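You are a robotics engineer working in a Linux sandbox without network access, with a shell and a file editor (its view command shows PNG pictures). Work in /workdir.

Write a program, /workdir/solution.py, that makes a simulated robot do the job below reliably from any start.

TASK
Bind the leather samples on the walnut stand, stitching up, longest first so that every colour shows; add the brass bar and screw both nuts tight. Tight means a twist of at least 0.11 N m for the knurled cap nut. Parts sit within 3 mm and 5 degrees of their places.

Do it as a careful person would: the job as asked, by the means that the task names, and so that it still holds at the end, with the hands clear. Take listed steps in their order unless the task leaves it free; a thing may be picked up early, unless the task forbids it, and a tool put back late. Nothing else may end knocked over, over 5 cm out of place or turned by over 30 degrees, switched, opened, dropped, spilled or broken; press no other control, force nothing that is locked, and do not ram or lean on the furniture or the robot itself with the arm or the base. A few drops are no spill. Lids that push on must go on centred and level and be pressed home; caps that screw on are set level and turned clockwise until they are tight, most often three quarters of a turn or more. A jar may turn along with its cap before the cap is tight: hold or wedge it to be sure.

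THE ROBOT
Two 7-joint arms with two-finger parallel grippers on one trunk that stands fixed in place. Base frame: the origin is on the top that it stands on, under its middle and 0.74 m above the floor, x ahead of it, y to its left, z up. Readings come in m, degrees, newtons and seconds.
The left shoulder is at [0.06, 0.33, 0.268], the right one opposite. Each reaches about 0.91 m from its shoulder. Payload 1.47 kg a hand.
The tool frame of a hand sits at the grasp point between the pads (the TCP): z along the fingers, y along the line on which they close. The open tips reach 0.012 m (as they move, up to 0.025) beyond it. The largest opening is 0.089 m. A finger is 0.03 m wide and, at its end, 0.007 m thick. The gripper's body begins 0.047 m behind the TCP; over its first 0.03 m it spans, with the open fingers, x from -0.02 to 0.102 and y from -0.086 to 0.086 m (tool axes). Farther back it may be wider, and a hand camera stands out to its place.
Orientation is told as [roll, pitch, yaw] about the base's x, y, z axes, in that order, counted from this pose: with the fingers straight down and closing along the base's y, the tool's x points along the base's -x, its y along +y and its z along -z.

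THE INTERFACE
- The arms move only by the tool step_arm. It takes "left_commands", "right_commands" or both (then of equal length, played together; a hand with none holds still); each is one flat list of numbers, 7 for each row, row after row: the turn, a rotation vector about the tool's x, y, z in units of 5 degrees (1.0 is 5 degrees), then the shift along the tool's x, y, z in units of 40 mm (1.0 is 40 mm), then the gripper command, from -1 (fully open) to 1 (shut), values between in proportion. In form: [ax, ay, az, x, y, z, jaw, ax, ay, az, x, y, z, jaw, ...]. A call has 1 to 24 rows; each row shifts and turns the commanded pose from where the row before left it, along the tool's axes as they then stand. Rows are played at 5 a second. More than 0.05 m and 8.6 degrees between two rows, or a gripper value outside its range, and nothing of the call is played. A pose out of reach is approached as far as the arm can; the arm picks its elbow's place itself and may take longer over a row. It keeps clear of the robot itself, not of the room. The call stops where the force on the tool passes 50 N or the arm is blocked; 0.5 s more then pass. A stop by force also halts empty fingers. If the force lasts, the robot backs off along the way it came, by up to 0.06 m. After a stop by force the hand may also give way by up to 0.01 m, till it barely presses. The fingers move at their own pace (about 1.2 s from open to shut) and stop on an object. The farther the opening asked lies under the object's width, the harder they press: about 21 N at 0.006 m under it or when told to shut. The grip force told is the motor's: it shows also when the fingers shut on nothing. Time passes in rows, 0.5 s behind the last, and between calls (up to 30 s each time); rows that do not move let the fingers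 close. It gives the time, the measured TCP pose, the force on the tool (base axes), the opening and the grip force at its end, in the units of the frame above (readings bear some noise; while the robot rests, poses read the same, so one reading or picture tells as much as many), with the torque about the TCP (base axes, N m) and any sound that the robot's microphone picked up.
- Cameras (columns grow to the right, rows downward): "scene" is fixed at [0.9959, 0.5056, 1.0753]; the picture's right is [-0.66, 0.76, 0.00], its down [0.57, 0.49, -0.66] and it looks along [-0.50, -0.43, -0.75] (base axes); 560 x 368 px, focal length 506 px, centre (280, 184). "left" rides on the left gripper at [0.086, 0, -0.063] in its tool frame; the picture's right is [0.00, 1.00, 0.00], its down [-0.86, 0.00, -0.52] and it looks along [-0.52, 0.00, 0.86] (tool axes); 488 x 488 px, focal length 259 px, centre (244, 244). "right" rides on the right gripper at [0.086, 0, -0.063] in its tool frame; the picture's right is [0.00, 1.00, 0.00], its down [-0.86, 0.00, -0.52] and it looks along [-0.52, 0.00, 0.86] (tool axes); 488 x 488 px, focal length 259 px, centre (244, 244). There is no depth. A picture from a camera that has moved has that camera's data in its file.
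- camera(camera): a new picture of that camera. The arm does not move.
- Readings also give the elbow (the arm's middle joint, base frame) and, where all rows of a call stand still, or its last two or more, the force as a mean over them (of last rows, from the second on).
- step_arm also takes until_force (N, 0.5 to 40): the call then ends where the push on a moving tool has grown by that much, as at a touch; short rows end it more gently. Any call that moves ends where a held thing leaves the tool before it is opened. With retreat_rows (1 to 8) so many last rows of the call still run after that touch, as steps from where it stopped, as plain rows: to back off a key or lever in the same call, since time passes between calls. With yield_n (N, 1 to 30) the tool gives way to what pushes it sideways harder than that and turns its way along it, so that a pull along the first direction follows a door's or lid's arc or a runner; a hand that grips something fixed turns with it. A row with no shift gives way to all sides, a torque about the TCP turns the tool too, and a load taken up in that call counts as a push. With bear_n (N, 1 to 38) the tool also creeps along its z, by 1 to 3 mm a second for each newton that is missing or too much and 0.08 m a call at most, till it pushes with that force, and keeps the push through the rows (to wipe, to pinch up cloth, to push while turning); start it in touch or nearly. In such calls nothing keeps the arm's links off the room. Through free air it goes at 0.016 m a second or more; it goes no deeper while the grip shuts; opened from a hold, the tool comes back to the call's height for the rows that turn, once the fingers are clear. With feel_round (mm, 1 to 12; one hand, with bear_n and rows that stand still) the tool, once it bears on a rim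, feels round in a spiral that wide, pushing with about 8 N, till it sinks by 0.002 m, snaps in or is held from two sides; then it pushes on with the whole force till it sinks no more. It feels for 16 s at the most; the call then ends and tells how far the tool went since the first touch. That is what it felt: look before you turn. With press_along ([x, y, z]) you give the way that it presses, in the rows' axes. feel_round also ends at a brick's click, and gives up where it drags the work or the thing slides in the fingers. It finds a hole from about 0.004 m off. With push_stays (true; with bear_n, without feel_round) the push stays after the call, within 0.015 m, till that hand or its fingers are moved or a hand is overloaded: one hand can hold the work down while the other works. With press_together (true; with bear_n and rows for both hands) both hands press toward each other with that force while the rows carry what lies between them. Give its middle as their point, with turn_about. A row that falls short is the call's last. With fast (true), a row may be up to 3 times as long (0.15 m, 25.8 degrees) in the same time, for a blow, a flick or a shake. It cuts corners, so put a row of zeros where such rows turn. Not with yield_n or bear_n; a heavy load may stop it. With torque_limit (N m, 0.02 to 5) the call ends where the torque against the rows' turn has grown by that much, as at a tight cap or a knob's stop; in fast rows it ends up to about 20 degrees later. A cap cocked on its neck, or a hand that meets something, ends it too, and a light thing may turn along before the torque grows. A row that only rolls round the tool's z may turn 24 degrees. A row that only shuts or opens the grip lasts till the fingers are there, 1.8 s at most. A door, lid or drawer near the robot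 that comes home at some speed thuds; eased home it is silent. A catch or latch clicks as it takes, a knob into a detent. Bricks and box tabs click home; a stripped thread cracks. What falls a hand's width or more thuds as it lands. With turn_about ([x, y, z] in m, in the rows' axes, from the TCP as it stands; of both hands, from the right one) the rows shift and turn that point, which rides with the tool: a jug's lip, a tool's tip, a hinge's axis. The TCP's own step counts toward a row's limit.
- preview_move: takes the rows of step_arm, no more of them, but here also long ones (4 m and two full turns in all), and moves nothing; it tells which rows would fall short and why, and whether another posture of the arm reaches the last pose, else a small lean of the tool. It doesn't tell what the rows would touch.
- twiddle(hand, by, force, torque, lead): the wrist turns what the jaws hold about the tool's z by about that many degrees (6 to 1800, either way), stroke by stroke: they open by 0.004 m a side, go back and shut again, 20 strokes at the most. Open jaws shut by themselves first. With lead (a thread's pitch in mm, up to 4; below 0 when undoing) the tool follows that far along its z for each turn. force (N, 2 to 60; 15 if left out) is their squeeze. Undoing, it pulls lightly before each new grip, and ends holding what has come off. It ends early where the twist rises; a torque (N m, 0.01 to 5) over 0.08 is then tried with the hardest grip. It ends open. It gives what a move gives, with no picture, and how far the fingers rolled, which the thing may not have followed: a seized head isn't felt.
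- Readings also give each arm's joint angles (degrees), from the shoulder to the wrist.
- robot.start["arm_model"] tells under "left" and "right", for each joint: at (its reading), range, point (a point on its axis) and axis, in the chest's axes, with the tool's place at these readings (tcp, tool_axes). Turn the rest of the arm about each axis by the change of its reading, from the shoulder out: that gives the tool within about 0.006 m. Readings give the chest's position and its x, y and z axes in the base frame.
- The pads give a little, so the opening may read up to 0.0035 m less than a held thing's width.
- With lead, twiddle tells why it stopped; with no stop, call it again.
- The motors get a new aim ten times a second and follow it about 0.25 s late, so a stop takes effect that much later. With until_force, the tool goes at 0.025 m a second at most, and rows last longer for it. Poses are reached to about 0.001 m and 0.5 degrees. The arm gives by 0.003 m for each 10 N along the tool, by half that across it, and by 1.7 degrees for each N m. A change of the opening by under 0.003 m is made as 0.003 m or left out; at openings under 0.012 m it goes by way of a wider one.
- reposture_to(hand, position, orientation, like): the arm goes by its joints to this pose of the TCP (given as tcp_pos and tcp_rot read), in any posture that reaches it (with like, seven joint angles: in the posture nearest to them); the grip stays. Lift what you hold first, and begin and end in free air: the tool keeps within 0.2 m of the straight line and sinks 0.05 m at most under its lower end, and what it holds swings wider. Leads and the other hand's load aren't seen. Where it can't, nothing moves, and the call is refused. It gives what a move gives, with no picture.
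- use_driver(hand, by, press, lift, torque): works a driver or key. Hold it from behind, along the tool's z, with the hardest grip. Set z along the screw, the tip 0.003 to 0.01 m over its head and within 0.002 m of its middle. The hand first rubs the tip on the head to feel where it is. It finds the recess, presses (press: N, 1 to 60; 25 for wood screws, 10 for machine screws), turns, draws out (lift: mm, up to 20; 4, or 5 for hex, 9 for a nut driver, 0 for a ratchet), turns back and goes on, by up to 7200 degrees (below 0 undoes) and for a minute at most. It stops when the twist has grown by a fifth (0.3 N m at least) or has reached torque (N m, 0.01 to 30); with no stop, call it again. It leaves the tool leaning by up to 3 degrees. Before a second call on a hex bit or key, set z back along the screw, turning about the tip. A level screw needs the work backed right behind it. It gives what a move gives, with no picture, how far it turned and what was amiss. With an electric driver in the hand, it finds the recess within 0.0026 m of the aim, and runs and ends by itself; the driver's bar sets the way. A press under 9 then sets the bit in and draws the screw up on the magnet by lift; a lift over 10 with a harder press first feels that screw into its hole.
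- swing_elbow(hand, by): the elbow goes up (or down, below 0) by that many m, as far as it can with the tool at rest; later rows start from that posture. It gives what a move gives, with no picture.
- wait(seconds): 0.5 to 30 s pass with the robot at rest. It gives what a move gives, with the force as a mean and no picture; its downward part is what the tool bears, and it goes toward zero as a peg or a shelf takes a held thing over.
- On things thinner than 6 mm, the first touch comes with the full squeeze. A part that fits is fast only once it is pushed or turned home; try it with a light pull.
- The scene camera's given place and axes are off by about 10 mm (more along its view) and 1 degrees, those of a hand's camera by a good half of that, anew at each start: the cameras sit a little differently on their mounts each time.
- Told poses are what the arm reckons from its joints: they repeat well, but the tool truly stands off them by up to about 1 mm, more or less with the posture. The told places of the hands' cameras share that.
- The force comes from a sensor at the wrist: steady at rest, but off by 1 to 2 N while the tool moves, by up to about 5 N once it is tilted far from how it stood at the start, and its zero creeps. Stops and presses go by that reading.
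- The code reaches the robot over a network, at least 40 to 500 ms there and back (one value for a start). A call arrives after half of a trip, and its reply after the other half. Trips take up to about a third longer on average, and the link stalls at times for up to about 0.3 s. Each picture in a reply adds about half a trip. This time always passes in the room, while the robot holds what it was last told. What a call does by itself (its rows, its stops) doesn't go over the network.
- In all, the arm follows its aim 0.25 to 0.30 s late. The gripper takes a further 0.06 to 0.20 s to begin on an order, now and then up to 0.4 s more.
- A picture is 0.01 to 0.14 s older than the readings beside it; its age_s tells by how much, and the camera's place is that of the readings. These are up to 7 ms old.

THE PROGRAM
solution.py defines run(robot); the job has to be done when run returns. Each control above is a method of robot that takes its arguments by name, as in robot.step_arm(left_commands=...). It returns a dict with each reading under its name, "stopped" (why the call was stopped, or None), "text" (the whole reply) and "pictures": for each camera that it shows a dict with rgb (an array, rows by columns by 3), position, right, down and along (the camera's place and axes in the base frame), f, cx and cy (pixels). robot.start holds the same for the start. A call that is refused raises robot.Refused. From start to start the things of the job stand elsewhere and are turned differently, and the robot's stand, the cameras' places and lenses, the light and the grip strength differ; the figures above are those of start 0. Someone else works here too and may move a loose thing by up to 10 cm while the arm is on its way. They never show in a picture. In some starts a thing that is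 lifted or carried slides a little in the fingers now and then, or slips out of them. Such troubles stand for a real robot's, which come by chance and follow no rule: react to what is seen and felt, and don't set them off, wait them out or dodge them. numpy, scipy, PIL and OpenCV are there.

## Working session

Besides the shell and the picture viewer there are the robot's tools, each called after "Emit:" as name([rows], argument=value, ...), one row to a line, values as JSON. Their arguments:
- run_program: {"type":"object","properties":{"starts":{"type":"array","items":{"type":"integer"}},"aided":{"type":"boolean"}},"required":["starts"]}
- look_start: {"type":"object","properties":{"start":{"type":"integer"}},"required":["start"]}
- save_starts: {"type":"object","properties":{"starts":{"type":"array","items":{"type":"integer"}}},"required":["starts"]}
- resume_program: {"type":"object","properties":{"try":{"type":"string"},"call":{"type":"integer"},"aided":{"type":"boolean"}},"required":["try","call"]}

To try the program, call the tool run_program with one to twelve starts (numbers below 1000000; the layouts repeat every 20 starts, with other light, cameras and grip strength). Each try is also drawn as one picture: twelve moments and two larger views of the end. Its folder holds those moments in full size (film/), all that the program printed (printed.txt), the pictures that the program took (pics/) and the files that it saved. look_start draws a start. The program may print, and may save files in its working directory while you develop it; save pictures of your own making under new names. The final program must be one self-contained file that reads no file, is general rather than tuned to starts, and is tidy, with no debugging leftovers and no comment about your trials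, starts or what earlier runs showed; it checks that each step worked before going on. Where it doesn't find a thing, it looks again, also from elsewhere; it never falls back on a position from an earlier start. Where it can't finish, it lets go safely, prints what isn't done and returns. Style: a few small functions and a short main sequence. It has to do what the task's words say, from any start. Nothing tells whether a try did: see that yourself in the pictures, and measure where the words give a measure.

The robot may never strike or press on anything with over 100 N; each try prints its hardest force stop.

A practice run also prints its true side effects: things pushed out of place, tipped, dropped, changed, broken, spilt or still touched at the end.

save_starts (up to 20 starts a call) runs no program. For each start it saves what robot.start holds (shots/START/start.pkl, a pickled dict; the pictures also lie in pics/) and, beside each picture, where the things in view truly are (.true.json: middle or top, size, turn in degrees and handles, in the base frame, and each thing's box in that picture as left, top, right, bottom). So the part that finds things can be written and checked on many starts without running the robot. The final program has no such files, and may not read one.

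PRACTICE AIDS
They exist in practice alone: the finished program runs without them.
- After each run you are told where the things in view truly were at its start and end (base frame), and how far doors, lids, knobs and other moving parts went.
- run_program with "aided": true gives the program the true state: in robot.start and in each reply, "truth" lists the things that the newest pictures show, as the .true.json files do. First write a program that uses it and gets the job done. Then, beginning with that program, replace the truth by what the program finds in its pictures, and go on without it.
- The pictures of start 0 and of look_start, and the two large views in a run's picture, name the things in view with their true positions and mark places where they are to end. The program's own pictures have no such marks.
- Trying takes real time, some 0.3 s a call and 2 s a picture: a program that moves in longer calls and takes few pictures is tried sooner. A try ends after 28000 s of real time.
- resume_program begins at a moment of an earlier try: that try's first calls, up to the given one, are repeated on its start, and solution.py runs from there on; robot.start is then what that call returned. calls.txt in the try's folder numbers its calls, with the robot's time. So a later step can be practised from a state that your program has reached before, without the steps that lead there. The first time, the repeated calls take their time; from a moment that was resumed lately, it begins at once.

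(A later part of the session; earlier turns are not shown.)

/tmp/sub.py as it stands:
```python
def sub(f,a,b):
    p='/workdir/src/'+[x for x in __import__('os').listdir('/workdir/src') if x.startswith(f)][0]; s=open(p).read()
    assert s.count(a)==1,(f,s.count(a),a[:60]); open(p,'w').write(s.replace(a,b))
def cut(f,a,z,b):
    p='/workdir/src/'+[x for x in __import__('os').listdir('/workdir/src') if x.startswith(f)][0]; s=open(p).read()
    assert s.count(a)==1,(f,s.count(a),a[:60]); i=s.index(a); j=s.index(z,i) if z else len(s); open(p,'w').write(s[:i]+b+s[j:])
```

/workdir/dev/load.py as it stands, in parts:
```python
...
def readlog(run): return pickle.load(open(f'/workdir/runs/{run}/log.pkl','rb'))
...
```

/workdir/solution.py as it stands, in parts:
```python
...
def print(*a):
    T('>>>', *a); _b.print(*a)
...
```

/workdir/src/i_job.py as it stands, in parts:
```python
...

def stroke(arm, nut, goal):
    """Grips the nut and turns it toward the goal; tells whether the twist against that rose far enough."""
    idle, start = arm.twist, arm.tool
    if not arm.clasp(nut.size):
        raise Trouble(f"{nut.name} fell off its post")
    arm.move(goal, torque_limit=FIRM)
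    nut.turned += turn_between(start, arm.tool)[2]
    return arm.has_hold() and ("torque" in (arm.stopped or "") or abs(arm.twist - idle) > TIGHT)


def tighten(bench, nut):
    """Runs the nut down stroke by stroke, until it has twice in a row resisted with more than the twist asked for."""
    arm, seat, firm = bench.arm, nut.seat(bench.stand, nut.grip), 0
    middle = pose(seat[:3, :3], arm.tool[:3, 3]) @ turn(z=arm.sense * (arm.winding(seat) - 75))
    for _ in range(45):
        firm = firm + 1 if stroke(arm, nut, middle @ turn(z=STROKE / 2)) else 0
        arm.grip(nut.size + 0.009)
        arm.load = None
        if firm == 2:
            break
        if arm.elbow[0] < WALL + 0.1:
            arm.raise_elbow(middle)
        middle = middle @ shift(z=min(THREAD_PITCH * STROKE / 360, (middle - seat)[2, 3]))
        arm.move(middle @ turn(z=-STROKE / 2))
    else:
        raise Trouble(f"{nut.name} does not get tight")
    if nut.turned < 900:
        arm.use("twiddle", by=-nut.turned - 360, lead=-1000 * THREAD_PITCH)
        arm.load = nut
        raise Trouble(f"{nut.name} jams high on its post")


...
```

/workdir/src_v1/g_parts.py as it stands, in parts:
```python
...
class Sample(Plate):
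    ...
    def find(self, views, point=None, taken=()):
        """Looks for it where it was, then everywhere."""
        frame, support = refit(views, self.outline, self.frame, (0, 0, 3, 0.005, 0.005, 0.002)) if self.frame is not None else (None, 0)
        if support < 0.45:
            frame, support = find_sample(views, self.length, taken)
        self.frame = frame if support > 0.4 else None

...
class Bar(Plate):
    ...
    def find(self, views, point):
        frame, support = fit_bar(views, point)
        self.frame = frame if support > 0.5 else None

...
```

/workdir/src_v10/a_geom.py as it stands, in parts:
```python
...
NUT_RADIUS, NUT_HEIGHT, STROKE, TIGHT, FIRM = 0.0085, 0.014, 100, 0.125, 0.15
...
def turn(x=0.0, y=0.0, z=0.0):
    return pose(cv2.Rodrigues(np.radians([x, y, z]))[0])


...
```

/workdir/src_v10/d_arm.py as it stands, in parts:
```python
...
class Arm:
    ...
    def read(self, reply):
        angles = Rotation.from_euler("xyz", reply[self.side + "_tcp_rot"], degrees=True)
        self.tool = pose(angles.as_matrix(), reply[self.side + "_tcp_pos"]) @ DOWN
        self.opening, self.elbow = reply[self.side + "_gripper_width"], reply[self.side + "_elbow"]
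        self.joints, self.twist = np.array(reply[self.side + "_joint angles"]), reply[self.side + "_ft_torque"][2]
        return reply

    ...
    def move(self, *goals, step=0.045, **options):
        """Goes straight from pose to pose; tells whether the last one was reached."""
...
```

```bash
cd /workdir; for s in 138 149 147 140 141 134 145 148 139 143 142 131; do echo $s $(stat -c %y runs/053_start$s/trace.txt | cut -c12-19) $(stat -c %w runs/053_start$s/solution.py | cut -c12-19) $(stat -c %y runs/053_start$s/film.png | cut -c12-19); done; nproc; python - <<'E'
import sys; sys.path.insert(0,'/workdir')
from dev.load import *
for run,a,b in (('053_start143',670,774),('053_start140',0,0)):
    log=[x for x in readlog(run) if x[0]!='note']
    idx=[i for i,(n,kw,rep) in enumerate(log) if 'torque_limit' in kw]
    print(run,len(idx))
    for i in idx[18:40]:
        n,kw,rep=log[i]; s='left' if 'left_commands' in kw else 'right'; p=log[i-1][2]; q=log[i-2][2]
        print(i,s,'idle %.3f clasp %.3f end %.3f'%(q[s+'_ft_torque'][2],p[s+'_ft_torque'][2],rep[s+'_ft_torque'][2]),'w %.4f F %.1f'%(rep[s+'_gripper_width'],rep[s+'_finger_force']),np.round(rep[s+'_contact_force'],1),'yaw %.0f->%.0f'%(p[s+'_tcp_rot'][2],rep[s+'_tcp_rot'][2]),'z %.4f'%rep[s+'_tcp_pos'][2],(rep['stopped'] or '')[11:18])
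    print(log[idx[23]][2]['text'][:900])
E
```

```text
138 03:18:50 02:34:07 00:00:00
149 03:14:22 02:33:48 00:00:00
147 03:09:53 02:33:49 00:00:00
140 06:23:48 02:33:58 00:00:00
141 03:13:23 02:33:50 00:00:00
134 03:22:51 02:34:07 00:00:00
145 03:09:39 02:33:57 00:00:00
148 03:16:51 02:33:56 00:00:00
139 03:13:45 02:34:05 00:00:00
143 06:09:35 02:33:49 00:00:00
142 03:19:22 02:34:06 00:00:00
131 03:03:06 02:33:58 00:00:00
2
053_start143 355
668 left idle 0.000 clasp 0.010 end 0.020 w 0.0171 F 17.3 [0.4 0.3 2.9] yaw 57->-43 z 0.1071 
672 left idle 0.000 clasp 0.010 end -0.020 w 0.0171 F 16.7 [ 0.1 -1.  -0.1] yaw 57->-43 z 0.1056 
676 left idle 0.000 clasp 0.000 end -0.010 w 0.0171 F 20.3 [ 1.  -0.3 -0.1] yaw 58->-43 z 0.1059 
680 left idle 0.000 clasp -0.010 end 0.020 w 0.0171 F 19.9 [ 0.4 -0.9 -0.4] yaw 58->-43 z 0.1056 
684 left idle 0.000 clasp 0.020 end 0.020 w 0.0171 F 18.7 [ 0.  -0.6 -0.3] yaw 57->-42 z 0.1061 
688 left idle 0.000 clasp -0.010 end -0.010 w 0.0171 F 20.3 [ 0.8 -1.1 -0.6] yaw 57->36 z 0.1059 row 4 (
692 left idle 0.010 clasp 0.010 end 0.090 w 0.0171 F 17.0 [ 2.4  2.1 -0.5] yaw 57->-42 z 0.1057 
696 left idle 0.000 clasp 0.010 end -0.010 w 0.0171 F 19.5 [ 0.4 -0.8 -0.4] yaw 57->36 z 0.1058 row 4 (
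700 left idle 0.000 clasp -0.010 end 0.030 w 0.0171 F 17.6 [ 1.  -0.5 -0.7] yaw 57->-43 z 0.1060 
704 left idle 0.000 clasp 0.000 end -0.010 w 0.0171 F 20.3 [ 0.9  0.3 -0.8] yaw 57->-2 z 0.1061 row 9 (
708 left idle 0.000 clasp -0.010 end 0.070 w 0.0171 F 17.3 [ 1.5  3.  -0.6] yaw 57->-43 z 0.1057 
712 left idle 0.000 clasp 0.000 end -0.010 w 0.0171 F 19.9 [ 2.   0.2 -0.8] yaw 57->-38 z 0.1059 row 12 
716 left idle -0.010 clasp 0.000 end 0.100 w 0.0171 F 17.2 [ 0.1 -0.7 -0.7] yaw 57->-43 z 0.1055 
720 left idle 0.010 clasp 0.000 end 0.110 w 0.0171 F 20.5 [ 0.9 -0.7 -0.9] yaw 57->-43 z 0.1057 
724 left idle 0.000 clasp 0.000 end 0.030 w 0.0171 F 16.4 [-0.2 -0.7 -0.8] yaw 57->-43 z 0.1056 
728 left idle -0.010 clasp 0.000 end -0.010 w 0.0171 F 19.9 [ 0.4 -0.6 -0.9] yaw 57->35 z 0.1061 row 4 (
732 left idle 0.000 clasp 0.000 end 0.070 w 0.0171 F 17.6 [ 0.8 -1.2 -1. ] yaw 57->-43 z 0.1061 
736 left idle 0.000 clasp 0.000 end -0.020 w 0.0171 F 20.9 [ 0.5  0.1 -0.9] yaw 57->-5 z 0.1061 row 9 (
740 left idle 0.000 clasp 0.000 end 0.050 w 0.0171 F 16.5 [ 0.  -0.4 -1. ] yaw 57->-43 z 0.1060 
744 left idle 0.000 clasp 0.000 end 0.010 w 0.0171 F 20.6 [-0.1  0.5 -0.9] yaw 57->32 z 0.1063 row 4 (
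748 left idle 0.000 clasp 0.010 end 0.090 w 0.0171 F 17.2 [ 1.6  2.7 -0.4] yaw 57->-43 z 0.1055 
752 left idle 0.000 clasp 0.000 end -0.030 w 0.0171 F 19.5 [ 0.4 -0.2 -1.2] yaw 57->34 z 0.1056 row 4 (
time: 1155.1
left_tcp_pos: [0.1775, 0.0405, 0.1059]
left_tcp_rot: [0.3, -0.2, 36.4]
left_contact_force: [0.8, -1.1, -0.6]
left_ft_torque: [0.11, 0.11, -0.01]
left_gripper_width: 0.0171
left_finger_force: 20.3
left_joint angles: [38.5, -21.5, 31.2, 157.6, 16.1, 42.4, -87.8]
left_elbow: [-0.008, 0.3499, 0.557]
right_tcp_pos: [0.3666, -0.5876, 0.3185]
right_tcp_rot: [0.1, -0.2, -80.0]
right_contact_force: [-0.2, 0.3, -0.7]
right_ft_torque: [-0.04, -0.05, -0.01]
right_gripper_width: 0.0888
right_finger_force: 0.0
right_joint angles: [-36.4, -15.5, -3.1, 118.1, -0.9, 77.2, -139.2]
right_elbow: [0.036, -0.316, 0.564]
left joints allow a turn about the tool's z of: [100.0, -300.0]
chest position: [0.0001, -0.0002, 0.2681]
chest axes: [[1.0, 0.0, 0.0], [0.0, 1.0, 0.0], [0.0, 0.0, 1.0]]
stopped in row 4 (left hand): the torque grew by the amount asked; the commanded pose is now the measured one
053_start140 351
581 left idle 0.000 clasp -0.010 end 0.030 w 0.0172 F 17.4 [-0.6  2.6  0.8] yaw 65->-36 z 0.1061 
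585 left idle 0.000 clasp 0.020 end -0.020 w 0.0172 F 15.9 [-0.1  0.   0.3] yaw 64->-35 z 0.1062 
589 left idle 0.010 clasp 0.020 end 0.030 w 0.0172 F 19.3 [-0.4  2.8  1.5] yaw 64->-36 z 0.1063 
593 left idle 0.010 clasp 0.010 end 0.020 w 0.0172 F 18.1 [-0.1  2.   5.6] yaw 65->-35 z 0.1068 
597 left idle 0.000 clasp 0.000 end -0.030 w 0.0172 F 18.6 [ 0.3 -0.3  0.6] yaw 65->12 z 0.1043 row 7 (
601 left idle 0.010 clasp -0.010 end 0.060 w 0.0172 F 15.8 [ 0.3 -0.8  0.4] yaw 65->-35 z 0.1054 
605 left idle 0.010 clasp -0.010 end -0.010 w 0.0172 F 17.9 [ 1.  -0.3  0.4] yaw 65->-27 z 0.1057 row 12 
609 left idle 0.010 clasp -0.010 end 0.080 w 0.0172 F 18.3 [ 0.  -0.5  0.7] yaw 65->-35 z 0.1051 
613 left idle 0.000 clasp 0.000 end 0.060 w 0.0172 F 18.0 [ 0.  -1.   0.4] yaw 65->-35 z 0.1050 
617 left idle 0.000 clasp -0.010 end 0.070 w 0.0172 F 18.7 [ 0.  -0.6  0.5] yaw 65->-35 z 0.1049 
621 left idle 0.010 clasp -0.010 end -0.010 w 0.0172 F 18.3 [ 0.5 -0.9  0.4] yaw 65->-24 z 0.1051 row 12 
625 left idle 0.010 clasp 0.010 end 0.090 w 0.0172 F 16.0 [-0.3 -1.1  0.6] yaw 65->-35 z 0.1050 
629 left idle 0.000 clasp 0.000 end 0.090 w 0.0172 F 17.9 [-0.3 -3.9  0.3] yaw 65->-35 z 0.1048 
633 left idle 0.010 clasp -0.010 end 0.030 w 0.0172 F 18.2 [ 0.8 -0.6  0.2] yaw 65->-24 z 0.1045 row 12 
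637 left idle 0.000 clasp -0.010 end 0.050 w 0.0172 F 15.7 [ 0.1 -0.9  0.1] yaw 65->-35 z 0.1057 
641 left idle 0.010 clasp 0.010 end 0.080 w 0.0172 F 18.2 [-0.2 -0.8 -0.1] yaw 65->-35 z 0.1053 
645 left idle 0.010 clasp -0.010 end 0.060 w 0.0172 F 18.6 [ 0.2 -1.1  0.1] yaw 65->-35 z 0.1056 
649 left idle 0.010 clasp 0.010 end 0.080 w 0.0172 F 18.7 [ 0.2 -0.5  0. ] yaw 64->-35 z 0.1057 
653 left idle 0.010 clasp 0.000 end -0.010 w 0.0172 F 18.3 [0.6 0.  0.1] yaw 64->9 z 0.1050 row 9 (
657 left idle 0.000 clasp -0.010 end 0.050 w 0.0172 F 15.9 [2.2 0.8 0.2] yaw 65->-35 z 0.1057 
661 left idle 0.010 clasp 0.020 end 0.000 w 0.0172 F 17.8 [0.7 0.1 0.1] yaw 65->10 z 0.1056 row 9 (
665 left idle 0.010 clasp 0.020 end 0.050 w 0.0172 F 15.6 [-0.2 -0.2  0. ] yaw 65->-35 z 0.1053 
time: 988.5
left_tcp_pos: [0.2293, 0.0356, 0.1054]
left_tcp_rot: [0.0, 0.1, -34.9]
left_contact_force: [0.3, -0.8, 0.4]
left_ft_torque: [0.09, 0.01, 0.06]
left_gripper_width: 0.0172
left_finger_force: 15.8
left_joint angles: [-38.0, 66.9, 103.6, 147.0, -66.1, 77.8, -105.7]
left_elbow: [0.3, 0.4531, 0.3941]
right_tcp_pos: [0.3666, -0.5871, 0.3181]
right_tcp_rot: [0.1, 0.0, -80.1]
right_contact_force: [0.2, -0.4, -0.4]
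right_ft_torque: [0.09, 0.01, 0.0]
right_gripper_width: 0.0889
right_finger_force: 0.0
right_joint angles: [-36.4, -15.4, -3.2, 118.0, -0.8, 77.3, -139.2]
right_elbow: [0.036, -0.3161, 0.564]
left joints allow a turn about the tool's z of: [70.0, -320.0]
chest position: [-0.0, 0.0001, 0.2681]
chest axes: [[1.0, 0.0, 0.0], [0.0, 1.0, 0.0], [0.0, 0.0, 1.0]]
```

```bash
cd /workdir; grep -l twiddle runs/*/calls.txt | tr '\n' ' '; echo; grep -n "twiddle" dev/*.py src_v1/*.py | cut -c1-220 | head -20; python - <<'E'
import sys,glob,os; sys.path.insert(0,'/workdir')
from dev.load import *
for d in sorted(glob.glob('/workdir/runs/0[45]*')):
    run=os.path.basename(d)
    if not os.path.exists(d+'/trace.txt') or 'tighten .' not in open(d+'/trace.txt').read() or run[:3] not in ('042','050','053'): continue
    try: log=[x for x in readlog(run) if x[0]!='note']
    except Exception as e: print(run,'nolog'); continue
    out='';F=[];last=None
    for i,(n,kw,rep) in enumerate(log):
        if 'torque_limit' in kw:
            s='left' if 'left_commands' in kw else 'right'; F.append(rep[s+'_finger_force'])
            if last is not None and i-last>8: out+=' | '
            last=i
            t=rep[s+'_ft_torque'][2]-log[i-2][2][s+'_ft_torque'][2]
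            out+='T' if rep['stopped'] else '.' if abs(t)<0.045 else str(min(9,int(abs(t)*100)//2))
    print(run,'F %.1f-%.1f'%(np.percentile(F,10),np.percentile(F,90)),out[:110])
E
```

```text
runs/009_start2/calls.txt runs/010_start2/calls.txt runs/011_start2/calls.txt runs/012_start2/calls.txt runs/013_start2/calls.txt runs/014_start2/calls.txt runs/018_start4/calls.txt runs/019_start1/calls.txt runs/019_start13/calls.txt runs/019_start2/calls.txt runs/019_start3/calls.txt runs/019_start5/calls.txt runs/019_start6/calls.txt runs/019_start7/calls.txt runs/020_start13/calls.txt runs/021_start10/calls.txt runs/021_start11/calls.txt runs/021_start12/calls.txt runs/021_start14/calls.txt runs/021_start15/calls.txt runs/021_start16/calls.txt runs/021_start17/calls.txt runs/021_start19/calls.txt runs/021_start3/calls.txt runs/021_start8/calls.txt 
dev/e3.py:67:        r=A.read(robot.twiddle(hand='left',by=720,lead=1.0,torque=0.15)); A.aim=A.tool
dev/e4.py:23:            r=A.read(robot.twiddle(hand='left',by=900,lead=1.0,torque=0.15)); A.aim=A.tool
dev/e5.py:35:        r=A.read(robot.twiddle(hand='left',by=1800,lead=1.0,torque=0.15)); A.aim=A.tool
dev/e7.py:14:            r=A.read(robot.twiddle(hand='left',by=360 if tq==0.15 else 60,lead=1.0,torque=tq)); A.aim=A.tool; A.look()
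src_v1/i_job.py:223:        stopped = arm.use("twiddle", by=720, lead=1.0, torque=0.125)
src_v1/i_job.py:230:            arm.use("twiddle", by=45, torque=0.17)
042_start100 F 21.4-25.7 ......................TT | ......................TT
042_start104 F 17.4-21.4 .....................2T446T | ......................TT
042_start109 F 20.5-25.9 ......................TT | .....................23TT
042_start110 F 20.5-26.0 ......................TT | ......................TT
042_start92 F 16.5-20.6 ......................TT | ......................TT
042_start93 F 18.0-22.3 .....................2TT | ......................TT
042_start94 F 19.7-23.8 ......................T5T6TT
042_start95 F 18.6-23.1 ......................TT | ......................TT
042_start96 F 19.7-24.1 ......................TT | .....................2TT
042_start97 F 20.4-26.0 ......................TT | .....................3TT
042_start98 F 20.1-25.9 .....................2TT | ......................TT
042_start99 F 20.4-26.0 ......................TT | .....................4TT
050_start101 F 20.7-25.8 ......................TT | .....................4TT
050_start106 F 20.8-26.0 ......................TT | ......................T.T3...T.TT
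050_start107 F 17.4-21.5 ......................4TT
050_start112 F 16.4-20.6 ......................T65TT | ......................TT
050_start114 F 18.9-23.3 ......................TT | ......................TT
050_start115 F 20.6-25.9 ......................TT | ......................TT
050_start117 F 20.7-25.9 ......................TT | ......................T.TT
050_start119 F 20.5-25.8 ......................TT | ......................TT
050_start120 F 20.4-25.8 ......................TT | ......................TT
050_start130 F 20.8-25.9 .....................2TT | ......................TT
053_start131 F 20.6-25.4 ......................TT
053_start134 F 20.2-25.7 ......................TT | ......................TT
053_start138 F 20.9-25.9 ......................TT | ......................TT
053_start139 F 20.3-25.8 ......................TT | .....................3.T.T.T.T..TT
053_start140 F 15.0-18.6 ......................T2T333T44T2323T2T.44T23 | .534234T45T.T4T2T4T24T2T43T34T3T5T44344443344 | 3234324333434T
053_start141 F 20.9-25.5 ......................TT | ......................TT
053_start142 F 19.5-24.0 ......................TT | ......................4.62T35T4345353T3T2TT
053_start143 F 16.4-20.1 .......................T4T.T3T55.T3T2T4T55T55 | 44T555546545556564436443665446656554455434423 | 55444444443333
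053_start145 F 20.4-25.8 .....................4TT | ......................TT
053_start147 F 20.5-25.7 ......................TT | ......................TT
053_start148 F 17.4-21.1 ......................TT | .......................TT
053_start149 F 20.4-26.2 ......................TT | ......................T5TT
```

```bash
cd /workdir; python - <<'E'
import sys; sys.path.insert(0,'/workdir')
from dev.load import *
for run,a,b in (('053_start139',45,60),('053_start142',45,66),('053_start143',22,32)):
    log=[x for x in readlog(run) if x[0]!='note']
    idx=[i for i,(n,kw,rep) in enumerate(log) if 'torque_limit' in kw]
    print(run,len(idx))
    for i in idx[a:b]:
        n,kw,rep=log[i]; s='left' if 'left_commands' in kw else 'right'; p=log[i-1][2]; q=log[i-2][2]
        nuts=[t for t in (rep.get('truth') or []) if 'nut' in t['name']]
        print(i,s,'tq',np.round(p[s+'_ft_torque'],2),np.round(rep[s+'_ft_torque'],2),'w %.4f %.4f F %.1f %.1f'%(p[s+'_gripper_width'],rep[s+'_gripper_width'],p[s+'_finger_force'],rep[s+'_finger_force']),np.round(p[s+'_contact_force'],1),np.round(rep[s+'_contact_force'],1),'turn %.0f'%((p[s+'_tcp_rot'][2]-rep[s+'_tcp_rot'][2])%360),np.round(np.array(p[s+'_tcp_pos'])*1e3,1),'dt %.1f'%(rep['time']-p['time']),(rep['stopped'] or '')[11:18])
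log=[x for x in readlog('021_start10') if x[0]=='twiddle']
for n,kw,rep in log[:8]: print(kw,rep['left_finger_force'],rep['text'][rep['text'].find('chest axes'):][60:400].replace('\n',' / '))
E
```

```text
053_start139 58
758 right tq [-0.03  0.08  0.02] [-0.08  0.04  0.08] w 0.0172 0.0172 F 22.6 22.2 [-0.3  1.2  0.3] [-1.3 -2.9  0.5] turn 100 [241.1  78.5 106. ] dt 3.2 
762 right tq [-0.02  0.01 -0.01] [-0.16  0.12  0.03] w 0.0172 0.0172 F 21.7 20.4 [0.  0.3 0.4] [-2.2 -2.   0.4] turn 100 [241.2  78.2 106.2] dt 4.8 
766 right tq [ 0.    0.06 -0.02] [ 0.    0.11 -0.03] w 0.0172 0.0172 F 22.0 22.8 [-0.4  0.5  0.4] [0.7 1.2 0.1] turn 3 [240.7  78.1 105.9] dt 1.1 row 2 (
770 right tq [0.01 0.08 0.01] [-0.03  0.02 -0.03] w 0.0172 0.0172 F 20.6 20.1 [0.1 0.1 0. ] [0.1 0.6 0.5] turn 100 [240.3  77.6 105.7] dt 5.2 
774 right tq [0.   0.02 0.05] [0.03 0.05 0.  ] w 0.0172 0.0172 F 22.0 22.3 [-0.4  0.7  0.5] [1.3 0.4 0.4] turn 36 [240.3  77.6 106. ] dt 2.3 row 6 (
778 right tq [0.02 0.1  0.02] [0.02 0.03 0.02] w 0.0172 0.0172 F 21.2 21.1 [ 1.7 -1.1  0.5] [2.3 2.5 0.1] turn 100 [240.   77.3 105.9] dt 4.5 
782 right tq [0.01 0.12 0.02] [0.02 0.07 0.01] w 0.0172 0.0172 F 21.4 21.8 [ 2.2 -1.7  0.7] [ 0.7 -2.2  0.6] turn 3 [239.5  76.7 105.8] dt 1.1 row 2 (
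786 right tq [0.01 0.07 0.  ] [0.02 0.1  0.02] w 0.0172 0.0172 F 21.6 20.2 [ 0.9 -1.   0.4] [-2.1 -0.9  1. ] turn 100 [240.8  78.  106.5] dt 4.5 
790 right tq [-0.05  0.07  0.08] [-0.03  0.1  -0.01] w 0.0172 0.0172 F 21.6 21.6 [-0.1  0.5  0.6] [ 0.3 -0.4  0.2] turn 73 [241.1  77.9 106.3] dt 3.6 row 11 
794 right tq [0.01 0.14 0.07] [0.   0.07 0.  ] w 0.0172 0.0172 F 21.8 21.4 [-0.3  1.1  0.1] [-0.2 -0.6  0.4] turn 100 [240.6  77.7 105.6] dt 4.4 
798 right tq [-0.02  0.04  0.06] [ 0.04  0.07 -0.01] w 0.0172 0.0172 F 20.7 21.7 [-0.6  0.8  0.3] [-0.1 -0.2  0.7] turn 100 [240.4  77.5 105.7] dt 4.4 
802 right tq [-0.09  0.07  0.05] [0.02 0.09 0.01] w 0.0172 0.0172 F 21.4 21.5 [0.2 0.5 1. ] [ 1.4 -0.1  0.5] turn 38 [240.6  77.7 105.9] dt 2.3 row 7 (
806 right tq [-0.05  0.08  0.03] [ 0.    0.05 -0.02] w 0.0172 0.0172 F 20.9 21.1 [ 1.4 -0.7  0.8] [1.  0.  0.1] turn 38 [240.5  77.8 106.8] dt 2.4 row 7 (
053_start142 67
915 left tq [-0.05  0.11  0.02] [-0.03  0.13  0.01] w 0.0172 0.0172 F 18.5 19.4 [ 3.1 -0.8 -0.3] [ 1.1  0.2 -0.6] turn 100 [202.1  62.3 105.9] dt 3.1 
919 left tq [-0.07  0.12  0.03] [-0.02  0.11  0.09] w 0.0172 0.0172 F 20.4 20.3 [ 2.  -0.3 -0.5] [ 0.3 -0.1 -0.4] turn 100 [202.2  62.5 106.1] dt 3.9 
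923 left tq [-0.09  0.12  0.02] [-0.03  0.12  0.05] w 0.0172 0.0172 F 20.9 19.7 [ 2.3  0.  -0.3] [ 1.  -0.7 -0.6] turn 100 [202.   62.3 105.5] dt 5.1 
927 left tq [-0.09  0.1   0.03] [-0.01  0.08  0.15] w 0.0172 0.0172 F 21.1 20.8 [ 2.2 -0.1 -0.5] [ 0.4  0.  -0.5] turn 100 [202.   62.6 105.9] dt 4.4 
931 left tq [-0.08  0.04  0.03] [-0.06  0.05  0.06] w 0.0172 0.0172 F 20.6 20.2 [ 2.4 -0.7 -0.5] [0.  0.7 0. ] turn 100 [201.8  62.4 105.6] dt 4.3 
935 left tq [-0.11  0.09  0.03] [-0.03  0.1   0.01] w 0.0172 0.0172 F 20.9 20.6 [ 1.7  0.2 -0.3] [ 0.8 -0.2 -0.5] turn 31 [201.8  62.7 106.1] dt 2.1 row 6 (
939 left tq [-0.06  0.11  0.02] [-0.07  0.07  0.08] w 0.0172 0.0172 F 19.5 19.6 [ 0.2  0.4 -0.2] [ 0.8  0.7 -0.5] turn 100 [201.8  62.1 106.4] dt 4.2 
943 left tq [-0.06  0.12  0.01] [-0.04  0.1   0.12] w 0.0172 0.0172 F 20.3 19.8 [-0.9  1.3 -0.2] [ 0.8  0.7 -0.4] turn 100 [201.7  62.6 106. ] dt 4.3 
947 left tq [-0.06  0.1   0.01] [-0.06  0.1   0.01] w 0.0172 0.0172 F 21.0 20.5 [-0.6  1.   0.2] [ 0.2  0.6 -0.8] turn 30 [201.5  62.2 106.4] dt 2.1 row 6 (
951 left tq [-0.06  0.16  0.01] [-0.06  0.1   0.09] w 0.0172 0.0172 F 19.9 18.7 [-1.9  1.5 -0.6] [ 0.9 -0.1 -0.4] turn 100 [201.8  62.4 105.3] dt 4.3 
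955 left tq [-0.06  0.07  0.02] [-0.02  0.07  0.07] w 0.0172 0.0172 F 21.0 19.9 [-1.   1.3 -0.2] [ 1.8  1.7 -0.5] turn 100 [201.6  62.3 105.7] dt 4.7 
959 left tq [-0.07  0.12  0.03] [-0.07  0.13  0.1 ] w 0.0172 0.0172 F 21.0 20.3 [-0.8  1.3 -0.1] [ 0.5  1.3 -0.4] turn 100 [201.6  62.2 105.7] dt 4.2 
963 left tq [-0.08  0.13  0.02] [-0.11  0.09  0.11] w 0.0172 0.0172 F 20.7 20.4 [-0.1  0.9 -0.3] [-0.1  0.6 -0.4] turn 100 [201.7  62.6 105.9] dt 4.3 
967 left tq [-0.03  0.16  0.02] [-0.06  0.11  0.08] w 0.0172 0.0172 F 20.4 20.3 [-1.5  1.1 -0.4] [ 0.9  0.8 -0.3] turn 100 [202.   62.4 105.7] dt 4.3 
971 left tq [-0.08  0.1   0.03] [-0.1   0.04  0.11] w 0.0172 0.0172 F 20.8 20.3 [-0.6  1.2 -0.4] [ 0.   0.7 -0.2] turn 100 [201.7  62.1 105.4] dt 4.3 
975 left tq [-0.04  0.12  0.04] [-0.1   0.1   0.08] w 0.0172 0.0172 F 20.8 19.8 [-0.4  0.9 -0.4] [ 0.3  0.3 -0.3] turn 100 [201.9  62.5 105.7] dt 4.3 
979 left tq [-0.1   0.14  0.03] [-0.07  0.1   0.02] w 0.0172 0.0172 F 21.1 20.8 [-1.7  1.5 -0.4] [-1.1  0.6 -0.6] turn 31 [201.8  62.2 105.3] dt 2.1 row 6 (
983 left tq [-0.09  0.13  0.03] [-0.12  0.11  0.07] w 0.0172 0.0172 F 19.8 19.1 [-1.5  1.6 -0.2] [ 0.6  0.  -0.2] turn 100 [202.1  62.8 105.7] dt 4.3 
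987 left tq [-0.1   0.11  0.01] [-0.07  0.09 -0.01] w 0.0172 0.0172 F 20.5 20.8 [-1.9  1.6 -0.3] [ 0.6  0.8 -0.5] turn 33 [201.9  62.9 106.3] dt 2.1 row 6 (
991 left tq [-0.09  0.1   0.02] [-0.08  0.09  0.06] w 0.0172 0.0172 F 20.5 19.0 [ 0.8  0.6 -0.2] [ 3.6  1.9 -0.4] turn 100 [201.4  62.2 105.8] dt 4.3 
995 left tq [-0.08  0.14  0.04] [-0.09  0.12  0.01] w 0.0172 0.0172 F 20.9 20.9 [-1.   1.3 -0.3] [-0.2  1.  -0.7] turn 34 [201.6  62.2 106. ] dt 2.2 row 6 (
053_start143 355
684 left tq [0.07 0.04 0.02] [0.11 0.08 0.02] w 0.0171 0.0171 F 17.6 18.7 [ 0.4 -0.6 -0.5] [ 0.  -0.6 -0.3] turn 100 [177.4  40.4 106.3] dt 3.9 
688 left tq [ 0.09  0.14 -0.01] [ 0.11  0.11 -0.01] w 0.0171 0.0171 F 19.8 20.3 [-0.4  0.3 -0.1] [ 0.8 -1.1 -0.6] turn 21 [177.5  40.6 106. ] dt 1.5 row 4 (
692 left tq [0.11 0.1  0.01] [0.16 0.05 0.09] w 0.0171 0.0171 F 17.4 17.0 [-0.8  0.2 -0.5] [ 2.4  2.1 -0.5] turn 100 [176.9  40.  105.8] dt 4.0 
696 left tq [0.07 0.11 0.01] [ 0.07  0.09 -0.01] w 0.0171 0.0171 F 20.6 19.5 [ 0.6 -0.4 -0.6] [ 0.4 -0.8 -0.4] turn 22 [177.2  40.5 105.8] dt 1.9 row 4 (
700 left tq [ 0.13  0.1  -0.01] [0.05 0.12 0.03] w 0.0171 0.0171 F 17.3 17.6 [-1.4  0.2 -0.4] [ 1.  -0.5 -0.7] turn 100 [177.4  40.6 105.8] dt 4.4 
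704 left tq [0.1  0.12 0.  ] [ 0.1   0.06 -0.01] w 0.0171 0.0171 F 20.4 20.3 [-0.6 -0.1 -0.3] [ 0.9  0.3 -0.8] turn 60 [177.2  40.4 106.3] dt 3.2 row 9 (
708 left tq [ 0.08  0.14 -0.01] [0.16 0.04 0.07] w 0.0171 0.0171 F 17.4 17.3 [-1.5  1.1 -0.4] [ 1.5  3.  -0.6] turn 100 [177.3  40.2 105.5] dt 4.4 
712 left tq [0.08 0.1  0.  ] [ 0.06  0.06 -0.01] w 0.0171 0.0171 F 20.9 19.9 [-0.5  0.3 -0.8] [ 2.   0.2 -0.8] turn 96 [177.5  40.3 106.4] dt 5.0 row 12 
716 left tq [0.07 0.1  0.  ] [0.08 0.1  0.1 ] w 0.0171 0.0171 F 17.1 17.2 [-1.   0.4 -0.6] [ 0.1 -0.7 -0.7] turn 100 [177.5  40.5 105.5] dt 4.4 
720 left tq [0.04 0.07 0.  ] [0.04 0.13 0.11] w 0.0171 0.0171 F 20.4 20.5 [ 0.   0.2 -0.5] [ 0.9 -0.7 -0.9] turn 100 [177.3  40.5 105.8] dt 4.0 Traceback (most recent call last):
  File "<stdin>", line 11, in <module>
  File "/workdir/dev/load.py", line 5, in readlog
    def readlog(run): return pickle.load(open(f'/workdir/runs/{run}/log.pkl','rb'))
                                         ~~~~^^^^^^^^^^^^^^^^^^^^^^^^^^^^^^^^^^^^^
FileNotFoundError: [Errno 2] No such file or directory: '/workdir/runs/021_start10/log.pkl'
```

```bash
cd /workdir; python - <<'E'
exec(open('/tmp/sub.py').read())
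sub('i_','''def stroke(arm, nut, goal):
    """Grips the nut and turns it toward the goal; tells whether the twist against that rose far enough."""''','''def stroke(arm, nut, goal, twist):
    """Grips the nut and turns it toward the goal; tells whether it resisted with this twist."""''')
sub('i_','''    arm.move(goal, torque_limit=FIRM)''','''    arm.move(goal, torque_limit=twist)''')
sub('i_','''abs(arm.twist - idle) > TIGHT)''','''abs(arm.twist - idle) > twist)''')
sub('i_','''    """Runs the nut down stroke by stroke, until it has twice in a row resisted with more than the twist asked for."""''',
'''    """Runs the nut down until it has resisted three strokes; the margin over the twist asked for shrinks if the fingers slip."""''')
sub('i_','''    for _ in range(45):
        firm = firm + 1 if stroke(arm, nut, middle @ turn(z=STROKE / 2)) else 0
''','''    for twist in [FIRM] * 28 + [TIGHT] * 20:
        firm += stroke(arm, nut, middle @ turn(z=STROKE / 2), twist)
''')
sub('i_','''        if firm == 2:''','''        if firm == 3:''')
E
n=$(grep -n "fasten \. the second" runs/053_start131/trace.txt | head -1 | cut -d: -f1); tail -n +$n runs/053_start131/trace.txt | grep -v "picture\|refit ->\|track ->\|survey\|park \.\|look_round ->" | cut -c1-230 | awk '!/spot box/ || 1' | head -90
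```

```text
[ 908.8 #583 cpu  100] fasten . the second nut
[ 908.8 #583 cpu  100] look_round . [0.019 0.188 0.006] 0.017
[ 908.8 #584 cpu  101]   choose 25 -> left 2.20 [89.9 149.6 57.2 | 180.0 -20.0 90.0]
[ 938.1 #594 cpu  102]     use swing_elbow {'by': 0.1} -> None None [373.1 572.1 317.1 | 180.0 0.0 -95.4] 88.8
[ 940.7 #597 cpu  102]   choose 5 -> right 2.58 [70.8 136.4 67.4 | 180.0 0.0 -150.0]
[ 956.5 #604 cpu  103]   fit_nut -> ([18.5 187.8 2.4 | 0.0 -0.0 0.0], 0.496)
[ 956.5 #604 cpu  103]   locate -> None the second nut @[18.5 187.8 0.5 | 0.0 -0.0 0.0]
[ 956.5 #604 cpu  106]   choose 32 -> right NONE
[ 956.5 #605 cpu  110]     preview row 22: the arm would meet the robot's body; short by 0.003 m and 0.0 degrees; another posture of the arm reac [27.0 193.8 62.1 | 180.0 -45.0 165.0]
[ 956.5 #606 cpu  112]   choose 188 -> right 2.17 [29.8 184.8 24.6 | 180.0 -60.0 165.0]
[ 975.3 #611 cpu  113]   fit_nut -> ([18.4 187.8 2.5 | 0.0 -0.0 0.0], 0.338)
[ 975.3 #611 cpu  113]   fit_nut -> ([18.5 187.8 0.5 | 0.0 -0.0 0.0], 0.010)
[ 975.3 #611 cpu  113] >>> Trouble: the second nut is not where it was.
[ 975.3 #611 cpu  113] let_go .
[1040.7 #655 cpu  120]     spot box [248.1 38.7 56.0 | 0.0 -0.0 82.2][25.88  8.11  9.  ]
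[1040.7 #655 cpu  120]     spot box [222.9 45.5 66.0 | 0.0 -0.0 85.7][26.9   6.13  9.  ]
[1040.7 #655 cpu  120]     spot box [171.2 50.4 84.0 | 0.0 -0.0 79.1][30.21 13.87  9.  ]
[1040.7 #655 cpu  120]     spot box [-18.7 252.0 6.0 | 0.0 -0.0 157.1][13.19  7.47  9.  ]
[1040.7 #655 cpu  120] fasten . the second nut
[1040.7 #655 cpu  120] look_round . [-0.019  0.252  0.006] 0.017
[1040.7 #656 cpu  121]   choose 11 -> left 3.21 [51.5 140.9 119.8 | 180.0 -40.0 180.0]
[1054.2 #659 cpu  121]     use swing_elbow {'by': 0.1} -> None None [104.5 128.3 118.8 | -179.7 -39.9 179.7] 88.8
[1057.1 #662 cpu  121]     use swing_elbow {'by': 0.1} -> None None [85.8 130.8 119.4 | 179.5 -39.9 -179.7] 88.8
[1060.3 #666 cpu  121]   choose 0 -> left NONE
[1060.3 #666 cpu  121]   fit_nut -> ([-19.2 253.3 -1.0 | 0.0 -0.0 0.0], 0.511)
[1060.3 #666 cpu  121]   locate -> None the second nut @[-19.2 253.3 0.5 | 0.0 -0.0 0.0]
[1060.3 #666 cpu  122]   choose 0 -> left NONE
[1060.3 #667 cpu  124]     preview row 18: the arm would meet the robot's body; short by 0.013 m and 0.0 degrees; no clear posture reaches the la [-5.8 251.2 59.6 | 180.0 -60.0 135.0]
[1060.3 #668 cpu  125]     preview row 18: the arm would meet the robot's body; short by 0.003 m and 0.0 degrees; no clear posture reaches the la [-8.2 249.3 59.6 | 180.0 -60.0 120.0]
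[1060.3 #669 cpu  126]     preview row 20: the arm would meet the robot's body; short by 0.023 m and 0.0 degrees; no clear posture reaches the la [-2.9 248.2 51.8 | 180.0 -60.0 135.0]
[1060.3 #670 cpu  127]     preview row 19: the arm would meet the robot's body; short by 0.005 m and 0.0 degrees; no clear posture reaches the la [-6.2 245.6 51.8 | 180.0 -60.0 120.0]
[1060.3 #670 cpu  128]   choose 29 -> left NONE
[1086.5 #677 cpu  142]     preview row 22: the arm would meet the robot's body; short by 0.008 m and 0.0 degrees; no clear posture reaches the la [-10.9 245.0 24.6 | 180.0 -60.0 135.0]
[1086.5 #678 cpu  142]     preview row 22: the arm would meet the robot's body; short by 0.012 m and 0.0 degrees; no clear posture reaches the la [-10.2 245.8 24.6 | 180.0 -60.0 140.0]
[1086.5 #679 cpu  143]     preview row 23: the arm would meet the robot's body; short by 0.022 m and 0.0 degrees; no clear posture reaches the la [-12.5 243.7 24.6 | 180.0 -60.0 125.0]
[1086.5 #680 cpu  143]     preview row 23: the arm would meet the robot's body; short by 0.029 m and 0.0 degrees; no clear posture reaches the la [-11.7 244.4 24.6 | 180.0 -60.0 130.0]
[1086.5 #681 cpu  144]     preview row 23: the arm would meet the robot's body; short by 0.029 m and 0.0 degrees; no clear posture reaches the la [-11.7 244.4 24.6 | 180.0 -60.0 130.0]
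[1086.5 #682 cpu  145]     preview row 23: the arm would meet the robot's body; short by 0.022 m and 0.0 degrees; no clear posture reaches the la [-12.5 243.7 24.6 | 180.0 -60.0 125.0]
[1086.5 #683 cpu  145]     preview row 22: the arm would meet the robot's body; short by 0.012 m and 0.0 degrees; no clear posture reaches the la [-10.2 245.8 24.6 | 180.0 -60.0 140.0]
[1086.5 #684 cpu  146]     preview row 23: the arm would meet the robot's body; short by 0.004 m and 0.0 degrees; no clear posture reaches the la [-19.2 251.8 28.2 | 180.0 30.0 -90.0]
[1086.5 #685 cpu  147]     preview row 22: the arm would meet the robot's body; short by 0.023 m and 0.0 degrees; no clear posture reaches the la [-7.7 241.9 16.8 | 180.0 -60.0 135.0]
[1086.5 #686 cpu  150]     preview row 24: the arm would meet the robot's body; short by 0.073 m and 0.0 degrees; another posture of the arm reac [-19.3 251.8 28.2 | 180.0 30.0 -95.0]
[1086.5 #687 cpu  150]     preview row 23: the arm would meet the robot's body; short by 0.01 m and 0.0 degrees; no clear posture reaches the las [-19.1 251.8 28.2 | 180.0 30.0 -85.0]
[1086.5 #688 cpu  151]     preview row 22: the arm would meet the robot's body; short by 0.026 m and 0.0 degrees; no clear posture reaches the la [-8.8 240.9 16.8 | 180.0 -60.0 130.0]
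[1086.5 #689 cpu  151]     preview row 22: the arm would meet the robot's body; short by 0.027 m and 0.0 degrees; no clear posture reaches the la [-6.8 242.9 16.8 | 180.0 -60.0 140.0]
[1086.5 #690 cpu  151]     preview row 23: the arm would meet the robot's body; short by 0.014 m and 0.0 degrees; no clear posture reaches the la [-18.9 251.8 28.2 | 180.0 30.0 -80.0]
[1086.5 #691 cpu  153]     preview row 21: the arm would meet the robot's body; short by 0.005 m and 0.0 degrees; no clear posture reaches the la [-5.9 244.0 16.8 | 180.0 -60.0 145.0]
[1086.5 #692 cpu  153]     preview row 23: the arm would meet the robot's body; short by 0.027 m and 0.0 degrees; no clear posture reaches the la [-9.9 240.1 16.8 | 180.0 -60.0 125.0]
[1086.5 #693 cpu  154]     preview row 24: the arm would meet the robot's body; short by 0.076 m and 0.0 degrees; another posture of the arm reac [-19.2 244.0 23.7 | 180.0 30.0 -90.0]
[1086.5 #694 cpu  154]     preview row 23: the arm would meet the robot's body; short by 0.01 m and 0.0 degrees; no clear posture reaches the las [-16.8 244.3 23.7 | 180.0 30.0 -75.0]
[1086.5 #695 cpu  156]     preview row 23: the arm would meet the robot's body; short by 0.01 m and 0.0 degrees; no clear posture reaches the las [-19.1 251.8 28.2 | 180.0 30.0 -85.0]
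[1086.5 #696 cpu  156]     preview row 24: the arm would meet the robot's body; short by 0.073 m and 0.0 degrees; another posture of the arm reac [-19.3 251.8 28.2 | 180.0 30.0 -95.0]
[1086.5 #697 cpu  157]     preview row 21: the arm would meet the robot's body; short by 0.005 m and 0.0 degrees; no clear posture reaches the la [-5.9 244.0 16.8 | 180.0 -60.0 145.0]
[1086.5 #698 cpu  157]     preview row 23: the arm would meet the robot's body; short by 0.027 m and 0.0 degrees; no clear posture reaches the la [-9.9 240.1 16.8 | 180.0 -60.0 125.0]
[1086.5 #699 cpu  157]     preview row 23: the arm would meet the robot's body; short by 0.014 m and 0.0 degrees; no clear posture reaches the la [-18.9 251.8 28.2 | 180.0 30.0 -80.0]
[1086.5 #700 cpu  158]     preview row 22: the arm would meet the robot's body; short by 0.027 m and 0.0 degrees; no clear posture reaches the la [-6.8 242.9 16.8 | 180.0 -60.0 140.0]
[1086.5 #701 cpu  158]     preview row 22: the arm would meet the robot's body; short by 0.026 m and 0.0 degrees; no clear posture reaches the la [-8.8 240.9 16.8 | 180.0 -60.0 130.0]
[1086.5 #702 cpu  158]   choose 145 -> left 8.61 [-20.0 244.0 23.7 | 180.0 30.0 -95.0]
[1136.4 #709 cpu  159]   fit_nut -> ([-19.5 252.3 1.3 | 0.0 -0.0 0.0], 0.506)
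[1136.4 #709 cpu  159]   fit_nut -> ([-20.0 254.8 0.5 | 0.0 -0.0 0.0], 0.504)
[1138.0 #710 cpu  159]     stopped left None [-20.4 244.0 56.3 | 180.0 29.9 -94.8] goal [-20.8 245.5 68.7 | 180.0 30.0 -95.0] twist 0.0
[1138.0 #710 cpu  159] >>> Trouble: something is in the way of the fingers at the second nut.
[1138.0 #710 cpu  159] let_go .
[1141.3 #713 cpu  159] >>> Trouble: there is no way for the left arm.
[1141.3 #713 cpu  159] let_go .
[1144.8 #716 cpu  159] >>> Trouble: there is no way for the left arm.
[1144.8 #716 cpu  159] let_go .
[1148.3 #719 cpu  159] >>> Trouble: there is no way for the left arm.
[1148.3 #719 cpu  159] let_go .
[1151.6 #722 cpu  160] >>> Trouble: there is no way for the left arm.
[1151.6 #722 cpu  160] let_go .
[1155.0 #725 cpu  160] >>> Trouble: there is no way for the left arm.
[1155.0 #725 cpu  160] let_go .
[1157.9 #728 cpu  160] >>> Trouble: there is no way for the left arm.
[1157.9 #728 cpu  160] let_go .
[1160.8 #731 cpu  160] >>> Trouble: there is no way for the left arm.
[1160.8 #731 cpu  160] let_go .
[1210.5 #770 cpu  161]     spot box [242.7 35.9 56.0 | 0.0 -0.0 86.8][23.5  12.53  9.  ]
[1210.5 #770 cpu  161]     spot box [223.0 45.2 66.0 | 0.0 -0.0 84.7][26.9   6.44  9.  ]
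[1210.5 #770 cpu  161]     spot box [169.0 50.2 84.0 | 0.0 -0.0 86.8][28.6  14.77  9.  ]
[1210.5 #770 cpu  161]     spot box [-18.4 252.1 6.0 | 0.0 -0.0 161.6][13.34  7.15  9.  ]
[1210.5 #770 cpu  161] fasten . the second nut
[1210.5 #770 cpu  161] look_round . [-0.018  0.252  0.006] 0.017
[1210.5 #771 cpu  162]   choose 11 -> left 3.21 [51.8 141.1 119.8 | 180.0 -40.0 180.0]
[1218.1 #774 cpu  162]     use swing_elbow {'by': 0.1} -> None None [106.4 127.7 119.2 | 180.0 -40.0 179.9] 88.8
[1220.9 #777 cpu  162]     use swing_elbow {'by': 0.1} -> None None [89.1 129.4 119.6 | 179.9 -39.9 180.0] 88.8
[1224.4 #781 cpu  162]   choose 0 -> left NONE
[1224.4 #781 cpu  163]   fit_nut -> ([-19.4 253.2 -1.0 | 0.0 -0.0 0.0], 0.520)
[1224.4 #781 cpu  163]   locate -> None the second nut @[-19.4 253.2 0.5 | 0.0 -0.0 0.0]
[1224.4 #781 cpu  163]   choose 0 -> left NONE
```

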